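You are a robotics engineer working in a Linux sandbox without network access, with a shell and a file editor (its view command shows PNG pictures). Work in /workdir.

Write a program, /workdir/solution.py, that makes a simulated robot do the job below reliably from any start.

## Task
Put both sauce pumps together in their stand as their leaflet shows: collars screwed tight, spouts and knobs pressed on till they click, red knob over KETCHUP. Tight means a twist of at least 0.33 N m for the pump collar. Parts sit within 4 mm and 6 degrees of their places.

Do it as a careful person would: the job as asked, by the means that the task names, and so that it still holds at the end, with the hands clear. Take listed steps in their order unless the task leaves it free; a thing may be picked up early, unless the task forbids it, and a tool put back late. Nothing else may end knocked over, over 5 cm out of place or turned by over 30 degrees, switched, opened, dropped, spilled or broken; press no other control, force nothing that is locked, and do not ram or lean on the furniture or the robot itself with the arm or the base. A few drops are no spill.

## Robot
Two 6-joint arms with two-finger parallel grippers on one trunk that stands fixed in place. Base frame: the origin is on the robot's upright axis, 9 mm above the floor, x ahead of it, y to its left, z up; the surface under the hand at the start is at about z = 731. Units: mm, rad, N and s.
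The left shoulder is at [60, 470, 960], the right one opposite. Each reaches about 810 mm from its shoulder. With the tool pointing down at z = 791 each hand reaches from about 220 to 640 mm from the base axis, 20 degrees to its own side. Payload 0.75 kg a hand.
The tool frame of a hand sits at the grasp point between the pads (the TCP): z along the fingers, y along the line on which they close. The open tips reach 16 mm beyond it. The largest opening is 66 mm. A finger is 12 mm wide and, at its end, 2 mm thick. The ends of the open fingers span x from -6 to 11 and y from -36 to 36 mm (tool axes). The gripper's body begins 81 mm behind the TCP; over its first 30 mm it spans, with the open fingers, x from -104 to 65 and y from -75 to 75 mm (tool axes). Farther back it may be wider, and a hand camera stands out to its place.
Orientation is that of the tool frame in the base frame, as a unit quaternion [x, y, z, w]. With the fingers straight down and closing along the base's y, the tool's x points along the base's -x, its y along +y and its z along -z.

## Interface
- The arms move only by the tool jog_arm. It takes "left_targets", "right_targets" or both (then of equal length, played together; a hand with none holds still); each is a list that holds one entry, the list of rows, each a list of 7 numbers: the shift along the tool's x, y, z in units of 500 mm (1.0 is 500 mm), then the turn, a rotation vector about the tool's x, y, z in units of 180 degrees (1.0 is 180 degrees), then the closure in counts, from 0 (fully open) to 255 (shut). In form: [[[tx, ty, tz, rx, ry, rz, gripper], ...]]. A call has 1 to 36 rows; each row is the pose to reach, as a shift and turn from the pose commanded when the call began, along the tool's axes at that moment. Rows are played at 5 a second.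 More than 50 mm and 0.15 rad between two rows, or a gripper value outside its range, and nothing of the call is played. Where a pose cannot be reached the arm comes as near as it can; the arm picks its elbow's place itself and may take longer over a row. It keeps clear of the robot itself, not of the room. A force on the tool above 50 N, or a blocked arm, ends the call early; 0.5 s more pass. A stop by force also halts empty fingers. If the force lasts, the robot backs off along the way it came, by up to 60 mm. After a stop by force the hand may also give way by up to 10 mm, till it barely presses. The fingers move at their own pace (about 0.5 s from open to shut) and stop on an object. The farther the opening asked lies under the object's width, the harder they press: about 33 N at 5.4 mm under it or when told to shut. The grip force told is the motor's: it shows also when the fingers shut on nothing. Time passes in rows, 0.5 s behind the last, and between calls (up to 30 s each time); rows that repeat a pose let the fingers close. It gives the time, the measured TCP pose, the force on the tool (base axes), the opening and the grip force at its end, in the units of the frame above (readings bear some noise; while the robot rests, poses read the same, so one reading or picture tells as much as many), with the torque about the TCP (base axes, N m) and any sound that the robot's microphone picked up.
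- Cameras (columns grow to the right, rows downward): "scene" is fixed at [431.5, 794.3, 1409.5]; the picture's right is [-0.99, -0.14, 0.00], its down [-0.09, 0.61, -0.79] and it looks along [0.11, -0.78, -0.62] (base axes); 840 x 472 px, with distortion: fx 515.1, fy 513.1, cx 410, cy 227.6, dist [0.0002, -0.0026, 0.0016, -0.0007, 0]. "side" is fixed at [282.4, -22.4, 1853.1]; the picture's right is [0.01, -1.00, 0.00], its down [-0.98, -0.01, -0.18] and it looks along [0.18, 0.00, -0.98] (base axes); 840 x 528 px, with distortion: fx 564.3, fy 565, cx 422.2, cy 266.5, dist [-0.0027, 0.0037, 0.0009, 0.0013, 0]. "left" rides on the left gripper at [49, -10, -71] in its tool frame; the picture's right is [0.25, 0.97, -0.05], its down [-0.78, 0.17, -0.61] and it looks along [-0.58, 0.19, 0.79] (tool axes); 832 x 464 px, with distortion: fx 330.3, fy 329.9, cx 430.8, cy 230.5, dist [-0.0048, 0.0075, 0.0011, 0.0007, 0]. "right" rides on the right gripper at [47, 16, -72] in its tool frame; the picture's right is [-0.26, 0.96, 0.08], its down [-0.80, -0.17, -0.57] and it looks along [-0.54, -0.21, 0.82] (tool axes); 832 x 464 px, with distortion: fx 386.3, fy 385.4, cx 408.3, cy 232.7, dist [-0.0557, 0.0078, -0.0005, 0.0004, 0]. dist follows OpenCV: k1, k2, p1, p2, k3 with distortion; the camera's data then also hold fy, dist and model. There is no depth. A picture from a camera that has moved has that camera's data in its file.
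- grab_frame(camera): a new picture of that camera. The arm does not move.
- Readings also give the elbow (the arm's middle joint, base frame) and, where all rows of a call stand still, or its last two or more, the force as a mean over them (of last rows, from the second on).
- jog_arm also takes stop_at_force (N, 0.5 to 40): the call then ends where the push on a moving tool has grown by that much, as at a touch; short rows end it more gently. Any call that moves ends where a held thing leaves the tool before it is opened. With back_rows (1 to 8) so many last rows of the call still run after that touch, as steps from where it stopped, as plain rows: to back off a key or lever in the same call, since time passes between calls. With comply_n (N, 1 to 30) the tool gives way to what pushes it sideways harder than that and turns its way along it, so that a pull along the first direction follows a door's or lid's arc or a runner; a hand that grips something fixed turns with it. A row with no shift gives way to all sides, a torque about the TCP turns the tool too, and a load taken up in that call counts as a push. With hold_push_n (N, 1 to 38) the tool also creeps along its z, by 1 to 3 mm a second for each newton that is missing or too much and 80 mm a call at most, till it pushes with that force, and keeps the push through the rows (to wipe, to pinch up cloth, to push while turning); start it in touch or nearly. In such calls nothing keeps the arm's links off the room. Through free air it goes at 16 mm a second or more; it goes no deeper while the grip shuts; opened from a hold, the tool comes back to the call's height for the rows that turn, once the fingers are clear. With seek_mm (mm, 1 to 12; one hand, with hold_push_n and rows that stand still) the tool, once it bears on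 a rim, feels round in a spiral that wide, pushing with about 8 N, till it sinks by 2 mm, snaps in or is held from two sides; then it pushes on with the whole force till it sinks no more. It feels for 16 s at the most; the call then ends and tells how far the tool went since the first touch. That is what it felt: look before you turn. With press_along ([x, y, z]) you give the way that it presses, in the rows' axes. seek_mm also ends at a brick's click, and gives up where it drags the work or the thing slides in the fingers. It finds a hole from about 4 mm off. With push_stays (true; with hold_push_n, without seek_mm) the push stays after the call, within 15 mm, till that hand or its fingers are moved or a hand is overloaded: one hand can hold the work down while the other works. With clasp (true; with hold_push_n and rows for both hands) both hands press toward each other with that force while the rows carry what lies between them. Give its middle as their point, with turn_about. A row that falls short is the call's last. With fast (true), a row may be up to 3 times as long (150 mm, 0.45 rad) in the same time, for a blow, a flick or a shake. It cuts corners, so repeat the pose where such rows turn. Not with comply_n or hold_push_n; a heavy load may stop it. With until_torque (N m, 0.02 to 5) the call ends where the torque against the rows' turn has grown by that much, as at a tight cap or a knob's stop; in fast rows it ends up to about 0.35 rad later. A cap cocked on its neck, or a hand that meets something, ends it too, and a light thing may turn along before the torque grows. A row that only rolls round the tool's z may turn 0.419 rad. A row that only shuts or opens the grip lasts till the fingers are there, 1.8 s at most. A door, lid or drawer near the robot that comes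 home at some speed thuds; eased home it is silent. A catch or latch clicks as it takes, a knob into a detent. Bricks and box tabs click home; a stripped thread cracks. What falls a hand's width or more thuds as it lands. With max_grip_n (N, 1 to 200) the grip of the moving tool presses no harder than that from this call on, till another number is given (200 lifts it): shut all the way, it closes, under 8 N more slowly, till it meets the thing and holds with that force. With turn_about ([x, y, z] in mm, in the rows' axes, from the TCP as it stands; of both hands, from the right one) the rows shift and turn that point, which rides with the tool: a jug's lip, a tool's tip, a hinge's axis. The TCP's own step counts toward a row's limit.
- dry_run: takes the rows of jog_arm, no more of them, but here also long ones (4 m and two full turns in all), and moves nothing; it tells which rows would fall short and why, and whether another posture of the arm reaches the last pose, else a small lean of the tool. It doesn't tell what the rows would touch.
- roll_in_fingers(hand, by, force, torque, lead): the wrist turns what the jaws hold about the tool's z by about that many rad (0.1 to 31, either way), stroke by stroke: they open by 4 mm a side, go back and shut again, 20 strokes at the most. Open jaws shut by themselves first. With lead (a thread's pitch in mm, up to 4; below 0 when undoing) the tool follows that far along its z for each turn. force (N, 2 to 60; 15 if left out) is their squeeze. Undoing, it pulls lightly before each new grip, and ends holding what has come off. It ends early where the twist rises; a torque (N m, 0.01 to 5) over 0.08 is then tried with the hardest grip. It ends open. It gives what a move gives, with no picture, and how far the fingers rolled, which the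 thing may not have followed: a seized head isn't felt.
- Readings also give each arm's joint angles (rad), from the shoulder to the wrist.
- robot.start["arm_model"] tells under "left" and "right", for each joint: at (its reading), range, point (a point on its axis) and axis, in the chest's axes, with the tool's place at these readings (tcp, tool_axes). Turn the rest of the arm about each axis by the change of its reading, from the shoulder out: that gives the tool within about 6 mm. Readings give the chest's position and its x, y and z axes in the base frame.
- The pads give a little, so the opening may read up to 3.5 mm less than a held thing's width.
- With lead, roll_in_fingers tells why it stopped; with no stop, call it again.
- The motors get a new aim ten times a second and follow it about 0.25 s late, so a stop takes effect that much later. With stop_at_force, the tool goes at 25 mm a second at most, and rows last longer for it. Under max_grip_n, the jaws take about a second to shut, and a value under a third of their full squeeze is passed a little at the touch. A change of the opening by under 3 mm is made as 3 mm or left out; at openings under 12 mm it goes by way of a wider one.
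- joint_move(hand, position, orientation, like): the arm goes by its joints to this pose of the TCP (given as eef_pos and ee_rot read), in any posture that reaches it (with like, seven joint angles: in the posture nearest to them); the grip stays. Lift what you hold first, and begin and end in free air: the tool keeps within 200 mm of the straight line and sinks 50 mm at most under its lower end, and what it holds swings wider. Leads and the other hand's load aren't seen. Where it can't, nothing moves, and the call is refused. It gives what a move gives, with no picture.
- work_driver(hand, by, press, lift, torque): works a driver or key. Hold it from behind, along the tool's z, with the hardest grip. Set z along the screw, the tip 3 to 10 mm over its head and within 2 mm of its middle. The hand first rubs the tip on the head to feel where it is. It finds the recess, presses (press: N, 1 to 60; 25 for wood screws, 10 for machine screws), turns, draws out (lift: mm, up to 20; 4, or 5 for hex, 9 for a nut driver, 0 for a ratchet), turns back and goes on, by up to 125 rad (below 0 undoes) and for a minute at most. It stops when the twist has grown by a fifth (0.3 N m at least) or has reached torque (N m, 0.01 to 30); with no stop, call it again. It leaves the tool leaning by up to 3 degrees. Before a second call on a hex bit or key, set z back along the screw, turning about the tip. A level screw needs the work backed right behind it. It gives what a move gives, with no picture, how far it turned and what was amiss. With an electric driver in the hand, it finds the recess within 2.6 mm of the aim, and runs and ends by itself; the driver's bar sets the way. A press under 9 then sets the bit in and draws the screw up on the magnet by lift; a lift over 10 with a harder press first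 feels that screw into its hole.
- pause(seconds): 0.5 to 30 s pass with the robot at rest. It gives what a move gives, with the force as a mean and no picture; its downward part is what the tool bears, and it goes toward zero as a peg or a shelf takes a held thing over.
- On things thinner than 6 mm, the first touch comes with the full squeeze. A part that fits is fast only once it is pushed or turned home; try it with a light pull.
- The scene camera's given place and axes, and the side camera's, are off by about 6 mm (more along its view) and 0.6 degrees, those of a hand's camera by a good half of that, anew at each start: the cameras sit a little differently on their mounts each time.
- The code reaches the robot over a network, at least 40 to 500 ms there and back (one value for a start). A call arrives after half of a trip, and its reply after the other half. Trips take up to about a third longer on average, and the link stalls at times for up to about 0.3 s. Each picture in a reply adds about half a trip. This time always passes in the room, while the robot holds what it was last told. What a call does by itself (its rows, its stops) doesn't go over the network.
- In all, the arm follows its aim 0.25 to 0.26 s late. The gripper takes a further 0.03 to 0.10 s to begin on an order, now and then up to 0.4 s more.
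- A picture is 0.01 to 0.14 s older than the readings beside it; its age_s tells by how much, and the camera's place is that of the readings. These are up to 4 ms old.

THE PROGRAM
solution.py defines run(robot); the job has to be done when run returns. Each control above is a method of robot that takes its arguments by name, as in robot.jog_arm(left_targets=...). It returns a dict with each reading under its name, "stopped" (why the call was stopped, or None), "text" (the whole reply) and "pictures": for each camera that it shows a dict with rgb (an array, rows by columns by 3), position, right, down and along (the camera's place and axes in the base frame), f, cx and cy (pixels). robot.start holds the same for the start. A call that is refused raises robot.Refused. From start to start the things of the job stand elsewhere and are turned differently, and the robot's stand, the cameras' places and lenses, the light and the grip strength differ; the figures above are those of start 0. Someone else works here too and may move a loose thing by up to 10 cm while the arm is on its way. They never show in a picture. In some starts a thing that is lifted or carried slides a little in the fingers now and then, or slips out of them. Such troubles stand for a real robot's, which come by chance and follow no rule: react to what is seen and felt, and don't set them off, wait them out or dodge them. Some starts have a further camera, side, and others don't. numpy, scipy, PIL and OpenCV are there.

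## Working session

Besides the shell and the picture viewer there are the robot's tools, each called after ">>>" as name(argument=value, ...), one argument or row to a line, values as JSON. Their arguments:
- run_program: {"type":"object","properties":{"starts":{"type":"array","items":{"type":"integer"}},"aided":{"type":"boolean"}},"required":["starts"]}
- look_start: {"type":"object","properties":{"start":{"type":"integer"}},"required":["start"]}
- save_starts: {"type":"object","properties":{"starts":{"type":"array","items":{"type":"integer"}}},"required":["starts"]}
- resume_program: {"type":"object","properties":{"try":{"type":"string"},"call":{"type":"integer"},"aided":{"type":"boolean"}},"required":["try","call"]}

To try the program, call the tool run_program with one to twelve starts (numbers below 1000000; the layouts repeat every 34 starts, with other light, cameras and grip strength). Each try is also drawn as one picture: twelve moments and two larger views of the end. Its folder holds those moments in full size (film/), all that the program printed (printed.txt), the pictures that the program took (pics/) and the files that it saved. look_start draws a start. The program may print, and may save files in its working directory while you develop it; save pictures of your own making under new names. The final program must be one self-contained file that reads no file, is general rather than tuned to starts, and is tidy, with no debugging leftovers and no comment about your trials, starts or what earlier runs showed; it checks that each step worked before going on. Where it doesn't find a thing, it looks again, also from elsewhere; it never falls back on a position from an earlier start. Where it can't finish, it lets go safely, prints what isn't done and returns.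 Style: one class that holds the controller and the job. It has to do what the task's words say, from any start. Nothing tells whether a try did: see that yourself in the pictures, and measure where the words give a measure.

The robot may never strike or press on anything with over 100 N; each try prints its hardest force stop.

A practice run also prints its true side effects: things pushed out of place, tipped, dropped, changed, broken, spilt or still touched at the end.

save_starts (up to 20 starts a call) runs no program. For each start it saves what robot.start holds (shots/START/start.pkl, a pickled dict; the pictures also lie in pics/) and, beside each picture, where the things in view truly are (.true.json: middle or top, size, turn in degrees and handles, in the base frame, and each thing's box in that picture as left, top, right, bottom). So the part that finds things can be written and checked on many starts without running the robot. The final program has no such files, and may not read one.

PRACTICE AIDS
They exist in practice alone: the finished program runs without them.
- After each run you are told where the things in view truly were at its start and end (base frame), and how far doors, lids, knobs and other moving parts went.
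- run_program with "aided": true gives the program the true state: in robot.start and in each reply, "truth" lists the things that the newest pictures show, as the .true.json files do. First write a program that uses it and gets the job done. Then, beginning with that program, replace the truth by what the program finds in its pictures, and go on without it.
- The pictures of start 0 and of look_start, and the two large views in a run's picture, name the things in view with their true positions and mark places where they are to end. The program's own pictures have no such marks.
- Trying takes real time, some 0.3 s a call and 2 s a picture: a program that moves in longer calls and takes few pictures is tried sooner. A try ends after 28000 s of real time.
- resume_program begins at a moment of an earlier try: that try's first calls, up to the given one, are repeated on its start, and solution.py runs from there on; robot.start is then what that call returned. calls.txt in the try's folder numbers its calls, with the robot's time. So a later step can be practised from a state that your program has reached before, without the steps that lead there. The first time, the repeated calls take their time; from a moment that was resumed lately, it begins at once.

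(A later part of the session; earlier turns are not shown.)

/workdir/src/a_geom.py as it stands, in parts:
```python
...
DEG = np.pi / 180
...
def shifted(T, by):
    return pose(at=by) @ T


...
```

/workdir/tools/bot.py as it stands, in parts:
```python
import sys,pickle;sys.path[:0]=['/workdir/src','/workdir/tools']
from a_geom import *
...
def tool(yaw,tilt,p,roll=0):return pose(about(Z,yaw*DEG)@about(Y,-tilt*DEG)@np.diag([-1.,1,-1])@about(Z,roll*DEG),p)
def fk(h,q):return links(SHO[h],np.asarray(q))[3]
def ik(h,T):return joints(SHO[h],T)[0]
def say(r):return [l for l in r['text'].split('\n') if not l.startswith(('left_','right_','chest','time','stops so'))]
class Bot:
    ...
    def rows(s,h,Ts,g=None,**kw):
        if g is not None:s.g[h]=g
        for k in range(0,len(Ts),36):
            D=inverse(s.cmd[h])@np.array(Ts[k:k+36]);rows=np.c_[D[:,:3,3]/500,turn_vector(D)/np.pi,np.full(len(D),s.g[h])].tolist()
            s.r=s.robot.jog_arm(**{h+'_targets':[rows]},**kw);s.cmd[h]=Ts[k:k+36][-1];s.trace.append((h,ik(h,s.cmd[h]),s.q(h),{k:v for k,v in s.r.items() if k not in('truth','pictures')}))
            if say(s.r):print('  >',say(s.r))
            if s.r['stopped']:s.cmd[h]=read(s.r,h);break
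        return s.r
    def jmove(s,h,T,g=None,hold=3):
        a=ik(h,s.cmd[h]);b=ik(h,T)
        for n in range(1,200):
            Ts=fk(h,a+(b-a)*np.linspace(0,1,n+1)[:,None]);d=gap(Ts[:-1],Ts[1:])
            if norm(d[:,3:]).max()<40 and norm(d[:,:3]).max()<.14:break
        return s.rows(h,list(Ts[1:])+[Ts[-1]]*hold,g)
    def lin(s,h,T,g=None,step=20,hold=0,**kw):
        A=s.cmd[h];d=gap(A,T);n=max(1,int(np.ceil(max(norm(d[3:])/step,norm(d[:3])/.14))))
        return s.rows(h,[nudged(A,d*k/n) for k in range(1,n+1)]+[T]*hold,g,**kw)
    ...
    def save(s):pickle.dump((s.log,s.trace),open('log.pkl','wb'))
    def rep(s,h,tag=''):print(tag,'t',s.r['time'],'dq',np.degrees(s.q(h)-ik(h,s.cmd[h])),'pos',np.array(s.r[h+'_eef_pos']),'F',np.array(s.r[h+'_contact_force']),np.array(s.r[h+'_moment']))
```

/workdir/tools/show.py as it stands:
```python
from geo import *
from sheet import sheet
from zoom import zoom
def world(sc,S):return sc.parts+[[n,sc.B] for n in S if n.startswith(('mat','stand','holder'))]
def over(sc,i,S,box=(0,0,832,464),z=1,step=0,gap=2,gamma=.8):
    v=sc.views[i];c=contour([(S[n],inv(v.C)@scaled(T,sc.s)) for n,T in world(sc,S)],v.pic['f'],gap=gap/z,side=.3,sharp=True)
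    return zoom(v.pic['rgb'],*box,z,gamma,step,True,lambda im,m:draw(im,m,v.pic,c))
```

```bash
cd /workdir; cat tools/render.py | head -150; wc tools/synth.py; python - <<'E'
import sys;sys.path[:0]=['tools','src']
import pickle,numpy as np
np.set_printoptions(precision=2,suppress=True,linewidth=200)
import ba
sc,dim=pickle.load(open('v/scenes6.pkl','rb'))
for s in sc:
    print([k for k in vars(s)])
    print(s.B,s.s)
    for k,p in s.parts.items():print(k,p if not hasattr(p,'shape') else (p[:3,3],p[:3,2],p[:3,0]))
E
```

```text
"""Deferred GL renderer with voxel cone tracing, for training pictures."""
import sys;sys.path.insert(0,'/workdir/src')
import OpenGL;OpenGL.ERROR_CHECKING=True
from OpenGL import EGL
from OpenGL.GL import *
from OpenGL.GL import shaders
import ctypes
from a_geom import *
d=EGL.eglGetDisplay(EGL.EGL_DEFAULT_DISPLAY);EGL.eglInitialize(d,None,None);EGL.eglBindAPI(EGL.EGL_OPENGL_API)
ctx=EGL.eglCreateContext(d,None,EGL.EGL_NO_CONTEXT,None);EGL.eglMakeCurrent(d,EGL.EGL_NO_SURFACE,EGL.EGL_NO_SURFACE,ctx)
TABLE,MAT,ROBOT,STEEL,BLACK,WHITE,KNOB,LABK,LABM,LEAF1,LEAF2,CHROME,PLAT,YELLOW,CARD,OTHERM=range(16)
N=None
def bev(p,b=.4):
    o=[p[0]]
    for A,B,C in zip(p,p[1:],p[2:]):
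        a,m,c=(np.array([-30 if q[0] is None else q[0],q[1]],float) for q in(A,B,C))
        if abs(unit(a-m)@unit(c-m))>.8:o.append(B);continue
        k=min(b,norm(a-m)*.4,norm(c-m)*.4);u,v=unit(a-m)*k,unit(c-m)*k;o+=[tuple(m+u),tuple(m+(u+v)*.29),tuple(m+v)]
    return o+[p[-1]]
def rbox(x0,x1,y0,y1,z0,z1,m,r=1.):return lathe(bev([(N,z0),(r,z0),(r,z1),(N,z1)],r*.95),m,((x0+x1)/2,(y0+y1)/2),((x1-x0)/2-r,(y1-y0)/2-r),8)
def rl(p,m,at=(0,0),half=(0,0),n=36,b=.4):return lathe(bev(p,b),m,at,half,n)
def moved(T,p):return apply(T,p[0]),p[1],p[2]
def coil():
    t=np.linspace(0,9.3,112);z=np.interp(t,[0,.9,8.4,9.3],[1,2.6,47.4,49]);a=t*2*np.pi;o=np.c_[np.cos(a),np.sin(a),0*a];b=np.arange(6)[:,None]*np.pi/3
    return loft((o*9.1+z[:,None]*Z)[:,None]+1.08*(o[:,None]*np.sin(b)+Z*np.cos(b)),CHROME)
def remat(p,m):return p[0],p[1],p[2]*0+m
def plate():
    a=np.sort(np.r_[(np.arange(32)+.5)*np.pi/16-np.pi,[np.arctan2(y,x-NECK_X) for x in(-52,52) for y in(-47,47)]]);o=np.c_[np.cos(a),np.sin(a)]
    r=np.minimum((52-NECK_X*np.sign(o[:,0]))/abs(o[:,0]),47/abs(o[:,1]))[:,None];R=lambda r,z:np.c_[o*r+[NECK_X,0],0*a+z]
    return loft([R(14.5,6),R(r,6),R(r,7.7),R(r-.15,8),R(r-.5,8.1),R(14.5,8.1),R(14.5,6)],STEEL)
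VIS={'mat':[rbox(-179.8,140,-410.2,410.2,-12,0,MAT,2.2)],
 'stand':[rbox(-124.6,59.4,-111.8,111.8,0,6,STEEL,.8),rbox(-59.4,-52.3,-111.8,111.8,6,84.2,STEEL,1.2),rbox(52.3,59.4,-111.8,111.8,6,84.2,STEEL,1.2)]+[rbox(-52.3,52.3,a,b,6,84.2,STEEL,1.3) for a,b in((-111.8,-101.2),(-6.8,6.8),(101.2,111.8))]
   +[rbox(a,a+2.9,-107,107,6,10.8,STEEL,.5) for a in(-124.8,-64.5)]+[rbox(-121.9,-64.5,a,a+2.9,6,10.8,STEEL,.5) for a in(-107,104.1)]+[box(-59.9,-59.4,13.9,94.1,45.5,75.9,LABK),box(-59.9,-59.4,-94.1,-13.9,45.5,75.9,LABM)],
 **{f'holder{k}':[rl([(o,0),(o,h),(i,h),(i,0)] if i else [(o,0),(o,h),(N,h)],MAT,(x,y),n=28)] for k,(x,y,o,i,h) in enumerate(HOLDERS)},
 'pan':[rl([(N,0),(4.5,0),(5,14),(2.2,14),(2,3),(N,3)],BLACK,half=(21.5,95),n=20,b=1)],
 'grate':[rbox(a,a+2.5,-94.5,94.5,0,16,STEEL,.4) for a in(-21.5,19)]+[rbox(-19,19,y-3.5,y+3.5,13.5,16,STEEL,.4) for y in np.linspace(-91,91,15)],
 'jar':[rl([(N,0),(6.6,0),(7,92),(4.6,92),(4.2,3),(N,3)],WHITE,half=(43,38),n=24,b=1)],
 'lid':[plate(),remat(PIECES['lid'][1],STEEL),lathe([(18,8.1),(18,12.8)]+[(18.9-.6*(k%2),13.8+1.42*k) for k in range(7)]+[(18.2,23.7),(18.2,24.3),(17.9,24.6),(14.6,24.6),(14.3,24.3),(14.3,8.1)],CHROME,(NECK_X,0),n=40),
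    rl([(10.4,8.1),(10.4,22.5),(6.6,22.5),(5.8,21.7),(5.8,8.2),(N,8.2)],CHROME,(SOCKET_X,0),n=24)],
 'barrel':[rl([(5,0),(11.5,0),(13.7,3),(13.7,85),(17.5,85),(17.5,95),(12,95),(12,6),(5,4),(5,0)],WHITE,b=.3)],
 'ball':[lathe([(8.02*np.sin(a),8-8.02*np.cos(a)) for a in np.linspace(0,np.pi,17)],CHROME,n=28)],'spring':[coil()],
 'plunger':[rl([(N,0),(7.8,0),(10.3,2.5),(10.3,13),(5.9,13)],BLACK,n=28),lathe([(5.9,13),(5.9,71.5),(4.5,73),(N,73)],CHROME,n=24)],
 'collar':[rl([(20.5,0),(23.8,0),(23.8,25),(22.1,26.5),(6.8,26.5),(6.8,23),(20.5,23),(20.5,0)],BLACK,n=48)]+[lathe([(0,2),(1.1,3),(1.1,21),(0,22)],BLACK,(23.5*np.cos(a),23.5*np.sin(a)),n=8) for a in np.arange(28)*np.pi/14],
 'knob':[rl([(N,14),(6.3,14),(6.3,1.5),(8,0),(13.9,0),(13.9,14.5),(21,15),(21,27),(18.1,30),(N,30)],KNOB,n=44,b=.2)],
 'spout':[rl([(N,0),(3.5,0),(4.6,1.5),(4.6,14.3),(8.5,14.3),(8.5,33),(N,33)],CHROME,n=24,b=.6),remat(PIECES['spout'][1],CHROME),box(-5.6,-4,-1,1,2,14,CHROME)],
 'finger':[remat(p,ROBOT) for p in PIECES['finger']],
 'palm':[box(-27,27,-75,75,-80,-75,ROBOT),box(-27,27,-75,75,-105,-99,ROBOT),box(-27,27,-75,-66,-105,-75,ROBOT),box(-27,27,66,75,-105,-75,ROBOT),box(-20,20,-40,40,-100,-80,ROBOT),box(-6,6,-70,70,-89,-80,ROBOT)]
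    +[remat(PIECES['palm'][k],ROBOT) for k in(1,3,4)]+[moved(pose(about(Y,.45),(-81,0,-121)),rbox(-23,23,-23,23,-13,13,ROBOT,4)),rbox(-30,30,-25,25,-165,-157,ROBOT,2),rbox(-15,15,-36,36,-215,-175,ROBOT,3)],
 'cam':[box(-8,8,-8,8,-18,-2,ROBOT),moved(pose(about(X,-2.3),(0,0,-10)),box(-2,2,-2,2,0,38,ROBOT))],
 'forearm':[remat(p,ROBOT) for p in PIECES['forearm']],'upper arm':[remat(p,ROBOT) for p in PIECES['upper arm']],
 'platform':[box(-400,0,-700,700,-700,0,PLAT)]+[lathe([(r,0),(r,h),(N,h)],ROBOT,(-140,y),n=8) for y in(-470,470) for r,h in((125,8),(85,75),(55,140))],
 'table':[lathe(bev([(60,-35),(60,-8.2),(N,-8.2)],3),TABLE,half=(310,530),n=24)],
 'leaf1':[box(0,1.5,0,435,0,305,LEAF1),box(1.5,2,0,435,0,305,CARD)],'leaf2':[box(0,1.5,-435,0,0,305,LEAF2),box(1.5,2,-435,0,0,305,CARD)],'foot':[box(0,170,-435,435,-8.2,-6.5,CARD)]}
LAB={k:mesh(*v) for k,v in PIECES.items()}
for k in('palm','cam','platform'):LAB[k]=mesh(*[remat(p,L.robot) for p in VIS[k]])
for k in('table','leaf1','leaf2','foot'):LAB[k]=mesh(*[remat(p,0) for p in VIS[k]])
def vao(a):
    a=np.ascontiguousarray(a,'f');v=glGenVertexArrays(1);glBindVertexArray(v);glBindBuffer(GL_ARRAY_BUFFER,glGenBuffers(1));glBufferData(GL_ARRAY_BUFFER,a.nbytes,a,GL_STATIC_DRAW)
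    for i,(n,o) in enumerate(((3,0),(3,12),(1,24))):glEnableVertexAttribArray(i);glVertexAttribPointer(i,n,GL_FLOAT,False,28,ctypes.c_void_p(o))
    return v,len(a)
def arrays(m,smooth):
    P=m.V[m.F];A=norm(np.cross(P[:,1]-P[:,0],P[:,2]-P[:,0]))/2;n=np.repeat(m.N,3,0)
    if smooth:
        f=m.F.ravel();o=np.argsort(f);ang=np.arccos(np.clip((unit(np.roll(P,1,1)-P)*unit(np.roll(P,2,1)-P)).sum(2),-1,1)).ravel();w=np.repeat(A,3)*ang;n2=n.copy()
        for g in np.split(o,np.flatnonzero(np.diff(f[o]))+1):n2[g]=unit(((n[g]@n[g].T>smooth)*w[g])@n[g])
        n=n2
    return np.c_[P.reshape(-1,3),n,np.repeat(m.labels,3)],P,A
GV,GL_,PTS={},{},{};_r=np.random.default_rng(0)
for k in VIS:
    m=mesh(*VIS[k]);a,P,A=arrays(m,.85)
    for x,y,r,top,deep in {'lid':[(NECK_X,0,14.8,24.6,22),(SOCKET_X,0,6.2,22.5,12)],'barrel':[(0,0,12.3,95,40)],'collar':[(0,0,7.1,26.5,3)],'knob':[(0,0,6.6,0,-12)],**{f'holder{j}':[(x,y,i+.3,h,10)] for j,(x,y,o,i,h) in enumerate(HOLDERS)}}.get(k,[]):
        ins=(np.hypot(a[:,0]-x,a[:,1]-y)<r)&((a[:,2]<20)|(k!='knob'));a[ins,3:6]*=np.exp((a[ins,2:3]-top)/deep)
    GV[k]=vao(a);GL_[k]=vao(arrays(LAB[k],0)[0])
    if k in('table','mat','foot','platform','upper arm'):continue
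    i=_r.choice(len(A),int(A.sum()/(2.2 if not k.startswith(('leaf','fore','palm','stand','jar')) else 4 if not k.startswith('leaf') else 10)),p=A/A.sum());p=(P[i]*_r.dirichlet([1,1,1],len(i))[...,None]).sum(1);n=m.N[i]
    sh=.5+.5*n[:,2]*(n[:,2]>0)+.25*n[:,2]*(n[:,2]<0);mt=m.labels[i]
    if k.startswith('leaf'):sh[:]=.7;mt=mt*0+CARD
    if k=='stand':sh=np.where(p[:,0]>-52,.3+p[:,2]/200,.8)
    o=np.argsort(n[:,2]);PTS[k]=(p[o].astype('f'),mt[o],sh[o].astype('f'))
VS='''#version 330
layout(location=0) in vec3 p;layout(location=1) in vec3 n;layout(location=2) in float m;uniform mat4 M,VP;out vec3 P,Nn,Q;flat out int mt;
void main(){vec4 w=M*vec4(p,1);P=w.xyz;Q=p;Nn=mat3(M)*n;mt=int(m+.5);gl_Position=VP*w;}'''
FG='''#version 330
in vec3 P,Nn,Q;flat in int mt;uniform vec4 mats[16];uniform int yellow;uniform vec3 seed;uniform float cloud;uniform sampler2D atlas;uniform sampler3D noise;
layout(location=0) out vec4 a;layout(location=1) out vec4 b;layout(location=2) out vec4 c;
void main(){vec4 m=mats[(mt==6&&yellow==1)?13:mt];vec2 uv=vec2(0);
 if(mt==7)uv=vec2((94.1-Q.y)/80.2*.5,.76+(75.9-Q.z)/30.4*.24);if(mt==8)uv=vec2(.5+(-13.9-Q.y)/80.2*.5,.76+(75.9-Q.z)/30.4*.24);
 if(mt==9)uv=vec2((435-Q.y)/870,(305-Q.z)/305*.72);if(mt==10)uv=vec2(.5-Q.y/870,(305-Q.z)/305*.72);
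 if(mt==7||mt==8)uv=clamp(uv,vec2((mt-7)*.5+.03,.8),vec2((mt-7)*.5+.47,.96));
 if(mt>6&&mt<11){vec3 t=texture(atlas,uv,-.7).rgb;m.rgb*=t*t;}
 vec3 z=textureLod(noise,P/900.+seed,0).rgb+.6*textureLod(noise,P/260.+seed,0).rgb+.35*textureLod(noise,P/70.,0).rgb-.975;
 a=vec4(P,1+.99*pow(min(length(Nn),1.),.3+seed.x*2.2));b=vec4(normalize(Nn),clamp(m.a*(1+z.y*cloud*.7),.1,1));c=vec4(m.rgb*(1+z.x*cloud*(mt==1?1.:.4)),(mt==3||mt==11)?1:0);}'''
FL='''#version 330
in vec3 P,Nn,Q;flat in int mt;out vec4 o;void main(){o=vec4(float(mt)/255.);}'''
VQ='''#version 330
void main(){gl_Position=vec4(gl_VertexID==1?3:-1,gl_VertexID==2?3:-1,0,1);}'''
FS='''#version 330
uniform sampler2D ga,gb,gc,env;uniform sampler3D vox;uniform vec3 eye,v0,vs,amb,gnd,matc;uniform float gloss,cell,envk,envrot,bgk;uniform mat3 ray;uniform vec4 ld[5];uniform vec3 lc[5];out vec4 o;
vec3 E(vec3 d,float l){vec3 t=textureLod(env,vec2(atan(d.y,d.x)/6.2832+envrot,acos(clamp(d.z,-.999,.999))/3.1416),l).rgb;return t*t;}
vec4 cone(vec3 p,vec3 d,float t,float tn,int n,float g){vec4 s=vec4(0);
 for(int i=0;i<n;i++){float dia=max(cell,2*t*tn),st=max(dia*g,t*.16);vec4 v=textureLod(vox,(p+d*t-v0)*vs,log2(dia/cell));float k=1-exp(-v.a*st/cell*1.3);s+=(1-s.a)*k*vec4(v.rgb/max(v.a,1e-4),1);t+=st;}return s;}
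void main(){ivec2 u=ivec2(gl_FragCoord.xy);vec4 A=texelFetch(ga,u,0);vec3 c=E(normalize(ray*vec3(gl_FragCoord.xy,1)),0)*bgk;
 for(int once=0;once<int(A.w);once++){vec4 B=texelFetch(gb,u,0),C=texelFetch(gc,u,0);vec3 P=A.xyz,n=B.xyz,v=normalize(eye-P);float nv=dot(n,v);if(nv<.02){n=normalize(n+v*(.02-nv));nv=.02;}
 float al=B.w*B.w;vec3 t=normalize(cross(n,vec3(.02,.03,1))+vec3(1e-4,0,0)),b=cross(n,t),p=P+n*cell*1.3,irr=vec3(0);float open=0;
 for(int k=0;k<4;k++){vec3 d=k==3?n:normalize(n*.85+t*cos(k*2.094)+b*sin(k*2.094));vec4 s=cone(p,d,cell*1.2,.33,6,1.3);irr+=(s.rgb*.45+(1-s.a)*mix(gnd,amb,smoothstep(-.5,.4,d.z)))*.25;open+=(1-s.a)*.25;}
 irr*=.35+.65*smoothstep(0.,.5,open);
 vec3 F0=mix(vec3(gloss),C.rgb,C.w),sp=vec3(0),r=reflect(-v,n);
 for(int k=0;k<5;k++){vec3 l=ld[k].xyz;float nl=max(dot(n,l),0),sh=open*open;if(k<2)sh=1-cone(p+n*cell*.7,normalize(l+n*.15),cell*1.5,.15,9,1.8).a;
  vec3 h=normalize(l+v);float a2=al*al+ld[k].w,nh=max(dot(n,h),0),D=a2/pow(nh*nh*(a2-1)+1,2),kk=al*.5;irr+=lc[k]*nl*sh;sp+=lc[k]*sh*nl*D*(F0+(1-F0)*pow(1-max(dot(h,v),0),5))/(4*(nl*(1-kk)+kk)*(nv*(1-kk)+kk));}
 vec4 s=cone(p,normalize(r+n*al*.5),cell,al*.9,C.w>.5?22:0,1.);vec3 q=P-r*(P.z+2)/min(r.z,-1e-3);float w=al*length(q-P)+1;
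 vec3 far=mix(mix(gnd*1.5,matc,(.7+.3*C.w)*smoothstep(w,-w,max(abs(q.x+20)-160,abs(q.y)-410))),E(r,log2(al*600+1))*envk,smoothstep(-al-.12,al-.05,r.z));
 sp+=(s.rgb*(.45+.55*open)+(1-s.a)*far*(C.w>.5?1:open*open))*(F0+(max(vec3(1-B.w),F0)-F0)*pow(1-nv,5));c=(C.rgb*(1-C.w*.9)*irr+sp*(1-C.w*.1))*(A.w-1);}
 o=vec4(c,1);}'''
def prog(v,f):return shaders.compileProgram(shaders.compileShader(v,GL_VERTEX_SHADER),shaders.compileShader(f,GL_FRAGMENT_SHADER),validate=False)
PG,PL,PS=prog(VS,FG),prog(VS,FL),prog(VQ,FS);_u={}
def U(p,n):
    if (p,n) not in _u:_u[p,n]=glGetUniformLocation(p,n)
    return _u[p,n]
def tex(unit_,target,mip,wrap):
    t=glGenTextures(1);glActiveTexture(GL_TEXTURE0+unit_);glBindTexture(target,t);glTexParameteri(target,GL_TEXTURE_MIN_FILTER,mip);glTexParameteri(target,GL_TEXTURE_MAG_FILTER,GL_LINEAR if mip!=GL_NEAREST else mip)
    for w in(GL_TEXTURE_WRAP_S,GL_TEXTURE_WRAP_T,GL_TEXTURE_WRAP_R):glTexParameteri(target,w,wrap)
    return t
def image(unit_,a):
    t=tex(unit_,GL_TEXTURE_2D,GL_LINEAR_MIPMAP_LINEAR,GL_REPEAT);glTexImage2D(GL_TEXTURE_2D,0,GL_RGBA8,a.shape[1],a.shape[0],0,GL_RGB,GL_UNSIGNED_BYTE,np.ascontiguousarray(a));glGenerateMipmap(GL_TEXTURE_2D);return t
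def fbo(units,w,h,fmt):
    f=glGenFramebuffers(1);glBindFramebuffer(GL_FRAMEBUFFER,f)
    for k,u in enumerate(units):t=tex(u,GL_TEXTURE_2D,GL_NEAREST,GL_REPEAT);glTexImage2D(GL_TEXTURE_2D,0,fmt,w,h,0,GL_RGBA,GL_FLOAT,None);glFramebufferTexture2D(GL_FRAMEBUFFER,GL_COLOR_ATTACHMENT0+k,GL_TEXTURE_2D,t,0)
    r=glGenRenderbuffers(1);glBindRenderbuffer(GL_RENDERBUFFER,r);glRenderbufferStorage(GL_RENDERBUFFER,GL_DEPTH_COMPONENT32F,w,h);glFramebufferRenderbuffer(GL_FRAMEBUFFER,GL_DEPTH_ATTACHMENT,GL_RENDERBUFFER,r)
    glDrawBuffers(len(units),[GL_COLOR_ATTACHMENT0+k for k in range(len(units))]);return f
lf=np.load('/workdir/data/leaf_raw.npy');at=np.zeros((1024,2048,3),'u1');lf[1][845:870,310:600]=lf[1][845:870,700:990];lf[0][825:870,620:820]=lf[0][835:845,590:600].mean((0,1))
at[:737,:1024]=cv2.resize(lf[0][195:868,180:1115],(1024,737));at[:737,1024:]=cv2.resize(lf[1][212:868,128:1056],(1024,737));at[737:760]=at[736];at[760:,:1024]=(185,35,30);at[760:,1024:]=(228,180,30)
cv2.putText(at,'KETCHUP',(125,960),0,5.6,(240,240,235),24,cv2.LINE_AA);cv2.putText(at,'MUSTARD',(1130,960),0,5.6,(45,35,20),24,cv2.LINE_AA);image(5,at)
tex(6,GL_TEXTURE_3D,GL_LINEAR,GL_REPEAT);glTexImage3D(GL_TEXTURE_3D,0,GL_RGBA8,32,32,32,0,GL_RGBA,GL_UNSIGNED_BYTE,_r.integers(0,256,(32,32,32,4),'u1'))
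tex(4,GL_TEXTURE_3D,GL_LINEAR_MIPMAP_NEAREST,GL_CLAMP_TO_EDGE);VD=(160,160,112)
pr=np.load('/workdir/data/pano_raw.npy');ENV=[]
for k in range(3):
    l,r=pr[2*k].astype('f'),pr[2*k+1].astype('f');l*=150/l[300:560,1250:1900].mean((0,1));r*=140/r[400:520,1000:1250].mean((0,1));p=np.concatenate([r[:,:1100],l[:,1100:]],1)
    p[545:,820:1320]=p[545:,1320:1820][:,::-1];p[780:]=p[780:536:-1];p=p.clip(0,255).astype('u1');m=cv2.dilate((p.max(2)<3).astype('u1'),np.ones((5,5)));p=np.where(m[...,None],np.roll(p,600,1),p)
    ENV.append(image(3,(p*[1,.985,.94]).astype('u1')))
FB={}
def voxels(items,mats,centre,cell):
    v0=np.r_[centre[:2]-80*cell,-4*cell];v=np.zeros(VD[::-1],'u4');pack=lambda c:(np.clip(c,0,1)*255).astype('u4')@np.array([1,256,65536],'u4')+np.uint32(255<<24)
    col=mats[:,:3].astype('f').copy();col[[STEEL,CHROME]]*=.75;col[LABK]*=(1,.1,.08);col[LABM]*=(1.2,.8,.05);ix=lambda x,a:int(np.clip((x-v0[a])/cell,0,160))
    v[:max(1,4-int(8/cell+.5))]=pack(col[TABLE]);v[:4,ix(-410,1):ix(410,1),ix(-180,0):ix(140,0)]=pack(col[MAT]+.02);f=v.ravel()
    for k,T,y in items:
        if k not in PTS or np.abs(apply(T,LAB[k].middle)-centre)[:2].max()>80*cell+LAB[k].radius:continue
        p,m,sh=(a[::1 if cell<4 else 4] for a in PTS[k]);i=((p@T[:3,:3].T.astype('f')+(T[:3,3]-v0).astype('f'))/np.float32(cell)).astype('i');ok=(i[:,0]>0)&(i[:,0]<159)&(i[:,1]>0)&(i[:,1]<159)&(i[:,2]>0)&(i[:,2]<104)
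        f[((i[:,2]*160+i[:,1])*160+i[:,0])[ok]]=pack(col[YELLOW if y else m[ok]]*sh[ok,None])
    glActiveTexture(GL_TEXTURE4);a=v.view('u1').reshape(*VD[::-1],4)
    for l in range(5):
  117   430 10295 tools/synth.py
['s', 'parts', 'B', 'views', 'start', 'o']
[[  1.    -0.01   0.   566.92]
 [  0.01   1.    -0.   -31.65]
 [ -0.     0.     1.   759.17]
 [  0.     0.     0.     1.  ]] 0.982214940130624Traceback (most recent call last):
  File "<stdin>", line 9, in <module>
AttributeError: 'list' object has no attribute 'items'
```

View /workdir/shots/6/pics/000_scene.png

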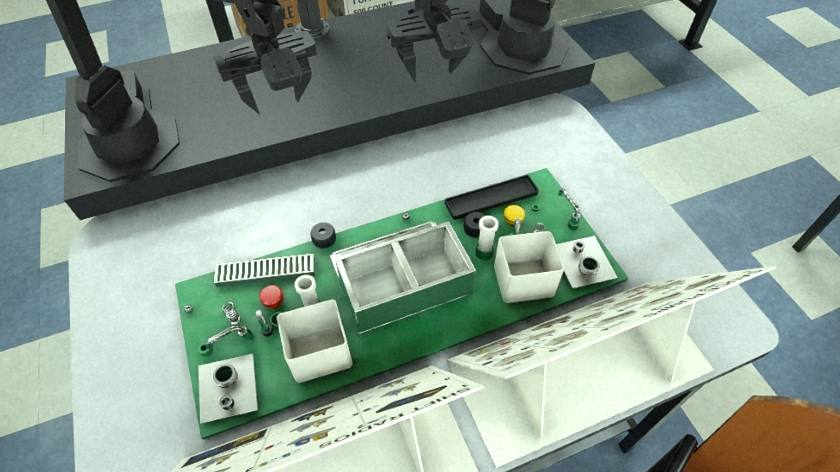

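```bash
cd /workdir; python - <<'E'
import sys;sys.path[:0]=['tools','src']
import pickle,numpy as np
np.set_printoptions(precision=2,suppress=True,linewidth=200)
import ba
sc,dim=pickle.load(open('v/scenes6.pkl','rb'))
for s in sc:
    print(s.start,s.B[:3,3],np.degrees(np.arctan2(s.B[1,0],s.B[0,0])),s.s,len(s.views))
    for p in s.parts:
        print({k:(v if not hasattr(v,'shape') or v.shape!=(4,4) else (v[:3,3],v[:3,2],v[:3,0])) for k,v in (vars(p).items() if hasattr(p,'__dict__') else enumerate(p))})
E
ls shots/6/pics; ls v | head -100; ls runs
```

```text
6 [566.92 -31.65 759.17] 0.8355029541842356 0.982214940130624 53
{0: 'pan', 1: (array([424.  , 214.  , 759.12]), array([ 0., -0.,  1.]), array([-1.,  0.,  0.]))}
{0: 'grate', 1: (array([ 436.  , -268.  ,  759.14]), array([-0., -0.,  1.]), array([-0.97,  0.22, -0.  ]))}
{0: 'barrel', 1: (array([545.  , 140.  , 759.34]), array([ 0., -0.,  1.]), array([-0.17,  0.98,  0.  ]))}
{0: 'ball', 1: (array([410.  ,  27.  , 759.14]), array([-0., -0.,  1.]), array([-0.95,  0.31, -0.  ]))}
{0: 'spring', 1: (array([559.  , 247.  , 759.44]), array([-0.,  0.,  1.]), array([ 0.96, -0.29,  0.  ]))}
{0: 'plunger', 1: (array([544.  , 204.  , 759.15]), array([ 0., -0.,  1.]), array([ 0.42,  0.91, -0.  ]))}
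{0: 'jar', 1: (array([631.  , 181.  , 759.82]), array([-0.,  0.,  1.]), array([-0.22, -0.97,  0.  ]))}
{0: 'lid', 1: (array([638.  , 308.  , 759.72]), array([ 0., -0.,  1.]), array([ 0.99, -0.12, -0.  ]))}
{0: 'barrel', 1: (array([ 550.  , -204.  ,  759.34]), array([0., 0., 1.]), array([-0.37,  0.93,  0.  ]))}
{0: 'ball', 1: (array([ 468.  , -417.  ,  759.14]), array([-0., -0.,  1.]), array([-0.42,  0.91,  0.  ]))}
{0: 'spring', 1: (array([ 518.  , -342.  ,  759.44]), array([-0.,  0.,  1.]), array([-0.91,  0.41, -0.  ]))}
{0: 'plunger', 1: (array([ 563.  , -291.  ,  759.15]), array([ 0., -0.,  1.]), array([-0.95,  0.33,  0.  ]))}
{0: 'jar', 1: (array([ 636.  , -216.  ,  759.82]), array([-0.,  0.,  1.]), array([ 0.05,  1.  , -0.  ]))}
{0: 'lid', 1: (array([ 644.  , -376.  ,  759.72]), array([-0.,  0.,  1.]), array([-0.99,  0.12, -0.  ]))}
{0: 'collar', 1: (array([484.  , 149.  , 758.99]), array([-0.,  0.,  1.]), array([-0.86, -0.52, -0.  ]))}
{0: 'spout', 1: (array([549.88, 337.14, 759.12]), array([-0.02, -0.01,  1.  ]), array([1.  , 0.02, 0.02]))}
{0: 'red', 1: (array([ 506.06, -267.94,  759.07]), array([-0., -0.,  1.]), array([1.  , 0.03, 0.  ]))}
{0: 'yellow', 1: (array([494.77, 228.05, 759.29]), array([-0., -0.,  1.]), array([ 1.  , -0.03,  0.  ]))}
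3 [630.13 -22.28 746.24] 1.940329647951237 0.9361097825130843 64
{0: 'pan', 1: (array([487.  , 221.  , 746.45]), array([ 0., -0.,  1.]), array([-1.  , -0.03,  0.  ]))}
{0: 'grate', 1: (array([ 499.  , -254.  ,  746.51]), array([-0.,  0.,  1.]), array([-1.  , -0.03, -0.  ]))}
{0: 'barrel', 1: (array([606.  , 141.  , 746.53]), array([-0., -0.,  1.]), array([-0.83,  0.56,  0.  ]))}
{0: 'ball', 1: (array([473.  , 346.  , 746.51]), array([-0., -0.,  1.]), array([0.89, 0.45, 0.  ]))}
{0: 'spring', 1: (array([588. , 275. , 745.6]), array([ 0., -0.,  1.]), array([-0.77,  0.64,  0.  ]))}
{0: 'jar', 1: (array([685.  , 145.  , 745.94]), array([-0.,  0.,  1.]), array([-0., -1.,  0.]))}
{0: 'lid', 1: (array([690. , 274. , 746.3]), array([ 0., -0.,  1.]), array([-0.97,  0.26,  0.  ]))}
{0: 'barrel', 1: (array([ 617.  , -187.  ,  746.53]), array([0., 0., 1.]), array([-0.37,  0.93, -0.  ]))}
{0: 'ball', 1: (array([ 544.  , -402.  ,  746.51]), array([-0.,  0.,  1.]), array([0.91, 0.41, 0.  ]))}
{0: 'spring', 1: (array([ 576. , -317. ,  745.6]), array([-0., -0.,  1.]), array([0., 1., 0.]))}
{0: 'plunger', 1: (array([ 606.  , -268.  ,  745.83]), array([-0.,  0.,  1.]), array([ 0.99, -0.16,  0.  ]))}
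{0: 'jar', 1: (array([ 700.  , -201.  ,  745.94]), array([-0., -0.,  1.]), array([-1.  ,  0.09, -0.  ]))}
{0: 'lid', 1: (array([ 710. , -319. ,  746.3]), array([0., 0., 1.]), array([-0.21,  0.98, -0.  ]))}
{0: 'collar', 1: (array([548. , 136. , 745.6]), array([0., 0., 1.]), array([ 0.98, -0.17, -0.  ]))}
{0: 'red', 1: (array([ 555.95, -272.4 ,  746.15]), array([-0.,  0.,  1.]), array([ 1.  , -0.03,  0.  ]))}
{0: 'yellow', 1: (array([554.44, 232.86, 746.14]), array([-0., -0.,  1.]), array([ 1.  , -0.04,  0.  ]))}
{0: 'spout', 1: (array([632.34, 326.67, 755.96]), array([-0.35,  0.94, -0.07]), array([0.94, 0.35, 0.05]))}
{0: 'spout', 1: (array([ 617.69, -356.71,  753.54]), array([-0.79, -0.61,  0.03]), array([-0.6 ,  0.79,  0.16]))}
000_left.json
000_left.png
000_left.true.json
000_right.json
000_right.png
000_right.true.json
000_scene.json
000_scene.png
000_scene.true.json
000_side.json
000_side.png
000_side.true.json
a.png
b.png
fviews.pkl
fviews2.pkl
kerr.pkl
scenes.pkl
scenes1.pkl
scenes2.pkl
scenes3.pkl
scenes4.pkl
scenes5.pkl
scenes6.pkl
top0.png
top1.png
top2.png
top3.png
top4.png
002_start1
004_start0
005_start0
005_start1
005_start2
005_start3
005_start4
005_start5
006_start3
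006_start6
007_start6
008_start6
009_start6
010_start10
010_start17
010_start23
011_start6
```

View /workdir/start0/pics/000_side.png

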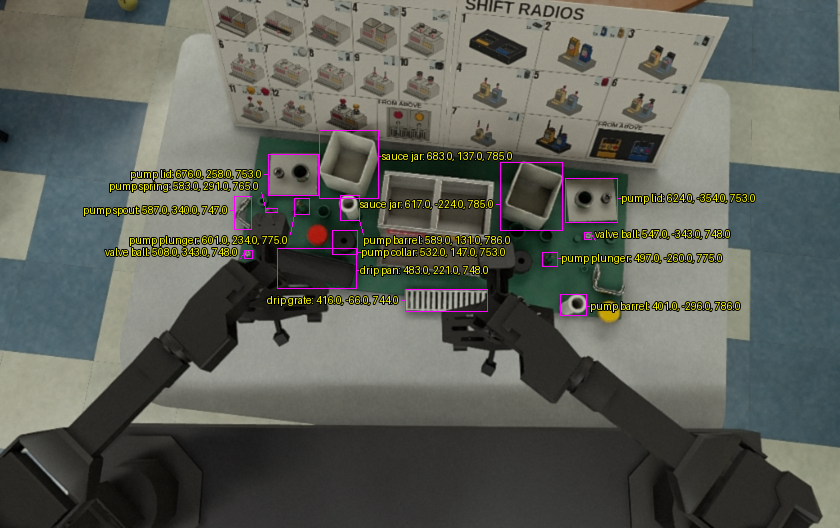

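```bash
cd /workdir; cat > solution.py <<'E'
import sys;sys.path.insert(0,'/workdir/tools')
from bot import *
def run(robot):
    b=Bot(robot);h='left';T=tool(-40,45,[540,40,960])
    b.jmove('right',tool(0,0,[350,-400,1000]))
    b.jmove(h,T,hold=2);b.rep(h,'arrive');q=ik(h,T)
    for amp in(1.,1.):
        b.rows(h,[fk(h,q+amp*DEG*np.array([.5,1.3,.6,.8,.6,.9])*(1-k/14)*(-1)**(k//2)) for k in range(15)]);b.rep(h,'dither')
    T=tool(-60,30,[340,0,800]);b.jmove(h,shifted(T,100*Z),255);b.lin(h,T,step=10,hold=2);b.rep(h,'above')
    for k in range(16):
        b.lin(h,shifted(T,-(14+4*k)*Z),hold=1);b.rep(h,f'down{14+4*k}')
        if b.r['stopped'] or b.r[h+'_contact_force'][2]>38:break
    b.lin(h,T,hold=2);b.rep(h,'up')
    for f in(2,5,10):
        b.lin(h,shifted(T,-60*Z),step=3,stop_at_force=f);b.rep(h,f'stop{f}');b.rows(h,[b.cmd[h]]*3);b.rep(h,'hold');b.lin(h,T,hold=2)
    b.lin(h,shifted(T,-20*Z));b.rows(h,[b.cmd[h]]*15,hold_push_n=10,press_along=list(-T[2,:3]));b.rep(h,'push');b.rows(h,[b.cmd[h]]*3);b.rep(h,'hold');b.lin(h,T,hold=2);b.rep(h,'up')
    b.save()
E
sed -i "s/'chest','time','stops so'))\]/'chest','time','stops so')) and 'joints allow' not in l]/" tools/bot.py; grep -n "def say" tools/bot.py
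```

```text
9:def say(r):return [l for l in r['text'].split('\n') if not l.startswith(('left_','right_','chest','time','stops so')) and 'joints allow' not in l]
```

>>> run_program(
  starts=[6],
  aided=true,
)

```text
start 6: the program ran to its end; ended at 60 s after 32 calls; force stops 1, the hardest at 50 N; side effects: none; picture: runs/012_start6/film.png
truly, at the start (base frame, mm): drip pan middle [424.0, 214.0, 766.0], turned 90.0 degrees; drip grate middle [436.0, -268.0, 767.0], turned 77.0 degrees; pump barrel middle [545.0, 140.0, 806.0], turned 100.0 degrees; valve ball middle [410.0, 27.0, 767.0], turned 162.0 degrees; pump spring middle [559.0, 247.0, 784.0], turned -17.0 degrees; pump plunger middle [544.0, 204.0, 795.0], turned 65.0 degrees; sauce jar middle [631.0, 181.0, 805.0], turned 167.0 degrees; pump lid middle [638.0, 308.0, 772.0], turned -97.0 degrees; pump barrel middle [550.0, -204.0, 806.0], turned 112.0 degrees; valve ball middle [468.0, -417.0, 767.0], turned 115.0 degrees; pump spring middle [518.0, -342.0, 784.0], turned 156.0 degrees; pump plunger middle [563.0, -291.0, 795.0], turned 161.0 degrees; sauce jar middle [636.0, -216.0, 805.0], turned -3.0 degrees; pump lid middle [644.0, -376.0, 772.0], turned 83.0 degrees; pump collar middle [484.0, 149.0, 772.0], turned -149.0 degrees; pump spout middle [520.0, 336.0, 787.0], turned -89.0 degrees
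truly, at the end (base frame, mm): drip pan middle [424.0, 214.0, 766.0], turned 90.0 degrees; drip grate middle [436.0, -268.0, 767.0], turned 77.0 degrees; pump barrel middle [545.0, 140.0, 806.0], turned 100.0 degrees; valve ball middle [410.0, 27.0, 767.0], turned 162.0 degrees; pump spring middle [559.0, 247.0, 784.0], turned -17.0 degrees; pump plunger middle [544.0, 204.0, 795.0], turned 65.0 degrees; sauce jar middle [631.0, 181.0, 805.0], turned 167.0 degrees; pump lid middle [638.0, 308.0, 772.0], turned -97.0 degrees; pump barrel middle [550.0, -204.0, 806.0], turned 112.0 degrees; valve ball middle [468.0, -417.0, 767.0], turned 115.0 degrees; pump spring middle [518.0, -342.0, 784.0], turned 156.0 degrees; pump plunger middle [563.0, -291.0, 795.0], turned 161.0 degrees; sauce jar middle [636.0, -216.0, 805.0], turned -3.0 degrees; pump lid middle [644.0, -376.0, 772.0], turned 83.0 degrees; pump collar middle [484.0, 149.0, 772.0], turned -149.0 degrees; pump spout middle [520.0, 336.0, 787.0], turned -89.0 degrees
 [341.   -3.1 771.1] F [0.4 1.6 1.9] [0.07 0.09 0.03]
down38 t 26.8 dq [-0.18 -0.4  -0.48  1.38  0.51 -1.39] pos [341.1  -2.9 767.5] F [-1.   1.6  3.8] [0.13 0.1  0.07]
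down42 t 27.9 dq [-0.18 -0.92 -0.44  1.46  0.98 -1.48] pos [341.1  -3.  767.4] F [-5.1  7.2 10.2] [0.23 0.16 0.01]
down46 t 29.1 dq [-0.17 -1.43 -0.42  1.5   1.47 -1.52] pos [341.3  -3.1 767.3] F [-9.5 14.  20.4] [ 0.39  0.27 -0.02]
down50 t 30.3 dq [-0.19 -1.99 -0.25  1.78  1.74 -1.74] pos [341.3  -3.2 767.3] F [-12.4  18.7  24.9] [0.51 0.31 0.02]
down54 t 31.5 dq [-0.19 -2.51 -0.19  1.85  2.21 -1.81] pos [341.4  -3.3 767.2] F [-15.   23.5  31.3] [0.62 0.37 0.02]
  > ['stopped in row 2 (left hand): the force on the tool passed its limit at 50 N (the readings are from after the stop); the commanded pose is now the measured one']
down58 t 32.8 dq [0. 0. 0. 0. 0. 0.] pos [342.6  -2.5 767.8] F [-1.2 -0.1  0.7] [-0.08 -0.03  0.03]
up t 34.3 dq [-0.04  0.84 -0.03  0.72 -0.55 -0.84] pos [340.1   0.7 793.1] F [ 4.3 -6.4 -5.1] [-0.08 -0.04  0.04]
  > ["stopped in row 5 (left hand): the force on the tool changed by as much as was asked; the commanded pose now lies on the row's line, as far along as the tool got"]
stop2 t 36.1 dq [0. 0. 0. 0. 0. 0.] pos [340.3   0.1 792. ] F [-0.8 -0.2 -0.4] [-0.05 -0.04  0.03]
hold t 37.5 dq [0. 0. 0. 0. 0. 0.] pos [340.3   0.1 792. ] F [ 1.  -2.4 -1.3] [0.05 0.06 0.07]
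  > ["stopped in row 15 (left hand): the force on the tool changed by as much as was asked; the commanded pose now lies on the row's line, as far along as the tool got"]
stop5 t 42.7 dq [0. 0. 0. 0. 0. 0.] pos [340.6  -1.1 767.6] F [-0.1  2.   2.6] [-0.05 -0.08  0.01]
hold t 44.1 dq [ 0.07  0.   -0.03 -0.85  0.1   0.94] pos [340.5  -1.1 767.6] F [ 0.5 -1.6  1.1] [-0.01  0.01  0.03]
  > ["stopped in row 15 (left hand): the force on the tool changed by as much as was asked; the commanded pose now lies on the row's line, as far along as the tool got"]
stop10 t 49.4 dq [0. 0. 0. 0. 0. 0.] pos [339.3   0.6 767.7] F [-1.   2.   2.6] [-0.07  0.    0.01]
hold t 50.8 dq [-0.07 -0.01  0.04  0.71 -0.08 -0.71] pos [339.3   0.6 767.7] F [ 1.8 -0.5  2.1] [-0.04  0.03  0.05]
push t 57.1 dq [ 0.07  1.64  0.09  0.41 -2.11 -0.06] pos [341.3   0.3 767.5] F [-4.3  7.6 10.8] [ 0.29  0.16 -0.06]
hold t 58.5 dq [ 0.07  1.64  0.09  0.41 -2.11 -0.06] pos [341.3   0.3 767.5] F [-3.8  8.  10.8] [ 0.28  0.19 -0.03]
up t 59.9 dq [ 0.    3.55  0.01  0.87 -2.93 -0.55] pos [339.9   2.3 771.1] F [ 2.8 -4.1 -5.2] [-0.07 -0.08 -0.03]
```

```bash
cd /workdir; head -14 runs/012_start6/printed.txt; python - <<'E'
import pickle
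log,tr=pickle.load(open('/workdir/runs/012_start6/log.pkl','rb'))
for k in (-3,-6,-1):print(tr[k][3]['text']);print(tr[k][3].keys())
E
tail -8 runs/012_start6/calls.txt | cut -c1-300
```

```text
arrive t 5.5 dq [-0.09 -0.3  -0.49 -0.17  0.45 -0.56] pos [539.7  38.6 965.9] F [ 1.  -1.1  2.5] [0.   0.16 0.07]
dither t 9.2 dq [ 0.03  0.55 -0.1  -0.2   0.11  0.09] pos [540.1  40.  954.3] F [ 3.9 -4.  -0.3] [0.14 0.06 0.01]
dither t 13.0 dq [ 0.11  0.5  -0.14 -0.54  0.53  0.35] pos [539.6  40.8 954.1] F [-0.2 -0.8 -0.4] [ 0.11  0.09 -0.01]
above t 18.7 dq [-0.24 -0.33 -0.71  1.36  0.55 -1.48] pos [341.3  -3.6 806.2] F [ 1.  -1.   2.8] [0.1  0.06 0.02]
down14 t 19.9 dq [-0.22 -0.4  -0.82  1.48  0.73 -1.59] pos [341.7  -4.  793.1] F [ 0.5 -1.1  1.5] [0.08 0.11 0.04]
down18 t 21.0 dq [-0.2  -0.42 -0.63  1.35  0.42 -1.47] pos [341.6  -3.9 788.8] F [ 0.9 -1.1  2.8] [0.08 0.07 0.03]
down22 t 22.2 dq [-0.23 -0.43 -0.71  1.59  0.66 -1.7 ] pos [341.5  -3.8 784.9] F [-0.5 -0.5  2. ] [0.08 0.1  0.03]
down26 t 23.4 dq [-0.22 -0.38 -0.67  1.62  0.57 -1.74] pos [341.5  -3.7 780.3] F [-0.6 -0.7  2.2] [0.12 0.11 0.06]
down30 t 24.5 dq [-0.22 -0.34 -0.57  1.38  0.54 -1.43] pos [340.9  -3.3 775.4] F [-1.1  0.8  1.4] [0.08 0.09 0.05]
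down34 t 25.7 dq [-0.2  -0.32 -0.53  1.38  0.48 -1.41] pos [341.   -3.1 771.1] F [0.4 1.6 1.9] [0.07 0.09 0.03]
down38 t 26.8 dq [-0.18 -0.4  -0.48  1.38  0.51 -1.39] pos [341.1  -2.9 767.5] F [-1.   1.6  3.8] [0.13 0.1  0.07]
down42 t 27.9 dq [-0.18 -0.92 -0.44  1.46  0.98 -1.48] pos [341.1  -3.  767.4] F [-5.1  7.2 10.2] [0.23 0.16 0.01]
down46 t 29.1 dq [-0.17 -1.43 -0.42  1.5   1.47 -1.52] pos [341.3  -3.1 767.3] F [-9.5 14.  20.4] [ 0.39  0.27 -0.02]
down50 t 30.3 dq [-0.19 -1.99 -0.25  1.78  1.74 -1.74] pos [341.3  -3.2 767.3] F [-12.4  18.7  24.9] [0.51 0.31 0.02]
time: 57.1
left_eef_pos: [341.3, 0.3, 767.5]
left_ee_rot: [0.484, 0.835, -0.129, 0.228]
left_contact_force: [-4.3, 7.6, 10.8]
left_mean force: [-3.47, 7.77, 9.95]
left_moment: [0.29, 0.16, -0.06]
left_gripper_width: 0.0
left_grasp_force: 0.0
left_joint angles: [1.03, 0.688, 0.0, 1.677, 0.019, 0.246, -0.04]
left_elbow: [182.2, 266.9, 1153.8]
right_eef_pos: [350.1, -398.4, 997.2]
right_ee_rot: [-0.002, 1.0, 0.004, -0.002]
right_contact_force: [0.9, 0.4, 0.3]
right_mean force: [1.43, 0.2, 0.76]
right_moment: [0.02, 0.07, 0.03]
right_gripper_width: 66.0
right_grasp_force: 0.1
right_joint angles: [0.236, -0.173, 0.0, 1.974, 0.009, 1.342, 0.23]
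right_elbow: [66.9, -467.9, 1266.0]
left joints allow a turn about the tool's z of: [2.967, -3.142]
chest position: [-0.1, 0.3, 959.9]
chest axes: [[1.0, 0.0, 0.0002], [0.0, 1.0, -0.0002], [-0.0002, 0.0002, 1.0]]
stops so far: 1, the hardest at 50 N
dict_keys(['stopped', 'text', 'time', 'left_eef_pos', 'left_ee_rot', 'left_contact_force', 'left_mean force', 'left_moment', 'left_gripper_width', 'left_grasp_force', 'left_joint angles', 'left_elbow', 'right_eef_pos', 'right_ee_rot', 'right_contact_force', 'right_mean force', 'right_moment', 'right_gripper_width', 'right_grasp_force', 'right_joint angles', 'right_elbow', "left joints allow a turn about the tool's z of", 'chest position', 'chest axes', 'stops so far'])
time: 50.8
left_eef_pos: [339.3, 0.6, 767.7]
left_ee_rot: [0.483, 0.837, -0.13, 0.223]
left_contact_force: [1.8, -0.5, 2.1]
left_mean force: [-0.26, 1.26, 1.5]
left_moment: [-0.04, 0.03, 0.05]
left_gripper_width: 0.0
left_grasp_force: 0.1
left_joint angles: [1.03, 0.686, 0.0, 1.677, 0.047, 0.257, -0.059]
left_elbow: [182.1, 268.1, 1154.1]
right_eef_pos: [350.1, -398.4, 997.2]
right_ee_rot: [-0.002, 1.0, 0.004, -0.002]
right_contact_force: [0.4, 0.0, 0.9]
right_mean force: [1.2, -0.13, 0.73]
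right_moment: [0.0, 0.08, 0.02]
right_gripper_width: 66.0
right_grasp_force: 0.1
right_joint angles: [0.236, -0.173, 0.0, 1.974, 0.009, 1.342, 0.23]
right_elbow: [66.9, -467.9, 1266.0]
left joints allow a turn about the tool's z of: [2.967, -3.142]
chest position: [0.1, 0.1, 959.9]
chest axes: [[1.0, 0.0, 0.0], [0.0, 1.0, 0.0], [0.0, 0.0, 1.0]]
stops so far: 1, the hardest at 50 N
dict_keys(['stopped', 'text', 'time', 'left_eef_pos', 'left_ee_rot', 'left_contact_force', 'left_mean force', 'left_moment', 'left_gripper_width', 'left_grasp_force', 'left_joint angles', 'left_elbow', 'right_eef_pos', 'right_ee_rot', 'right_contact_force', 'right_mean force', 'right_moment', 'right_gripper_width', 'right_grasp_force', 'right_joint angles', 'right_elbow', "left joints allow a turn about the tool's z of", 'chest position', 'chest axes', 'stops so far'])
time: 59.9
left_eef_pos: [339.9, 2.3, 771.1]
left_ee_rot: [0.485, 0.837, -0.124, 0.221]
left_contact_force: [2.8, -4.1, -5.2]
left_mean force: [2.87, -2.78, -3.88]
left_moment: [-0.07, -0.08, -0.03]
left_gripper_width: 0.0
left_grasp_force: 0.1
left_joint angles: [1.03, 0.675, 0.0, 1.677, 0.017, 0.276, -0.037]
left_elbow: [181.0, 269.1, 1157.2]
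right_eef_pos: [350.1, -398.4, 997.2]
right_ee_rot: [-0.002, 1.0, 0.004, -0.002]
right_contact_force: [1.8, -0.7, 1.7]
right_mean force: [1.21, 0.36, 0.82]
right_moment: [0.03, 0.11, 0.01]
right_gripper_width: 66.0
right_grasp_force: 0.0
right_joint angles: [0.236, -0.173, 0.0, 1.974, 0.009, 1.342, 0.23]
right_elbow: [66.9, -467.9, 1266.0]
left joints allow a turn about the tool's z of: [2.967, -3.142]
chest position: [0.1, 0.1, 959.9]
chest axes: [[1.0, 0.0, 0.0], [0.0, 1.0, 0.0], [0.0, 0.0, 1.0]]
stops so far: 1, the hardest at 50 N
dict_keys(['stopped', 'text', 'time', 'left_eef_pos', 'left_ee_rot', 'left_contact_force', 'left_mean force', 'left_moment', 'left_gripper_width', 'left_grasp_force', 'left_joint angles', 'left_elbow', 'right_eef_pos', 'right_ee_rot', 'right_contact_force', 'right_mean force', 'right_moment', 'right_gripper_width', 'right_grasp_force', 'right_joint angles', 'right_elbow', "left joints allow a turn about the tool's z of", 'chest position', 'chest axes', 'stops so far'])
25 45.7 s jog_arm
26 49.4 s jog_arm
27 50.8 s jog_arm
28 52.3 s jog_arm
29 53.3 s jog_arm
30 57.1 s jog_arm
31 58.5 s jog_arm
32 59.9 s jog_arm
```

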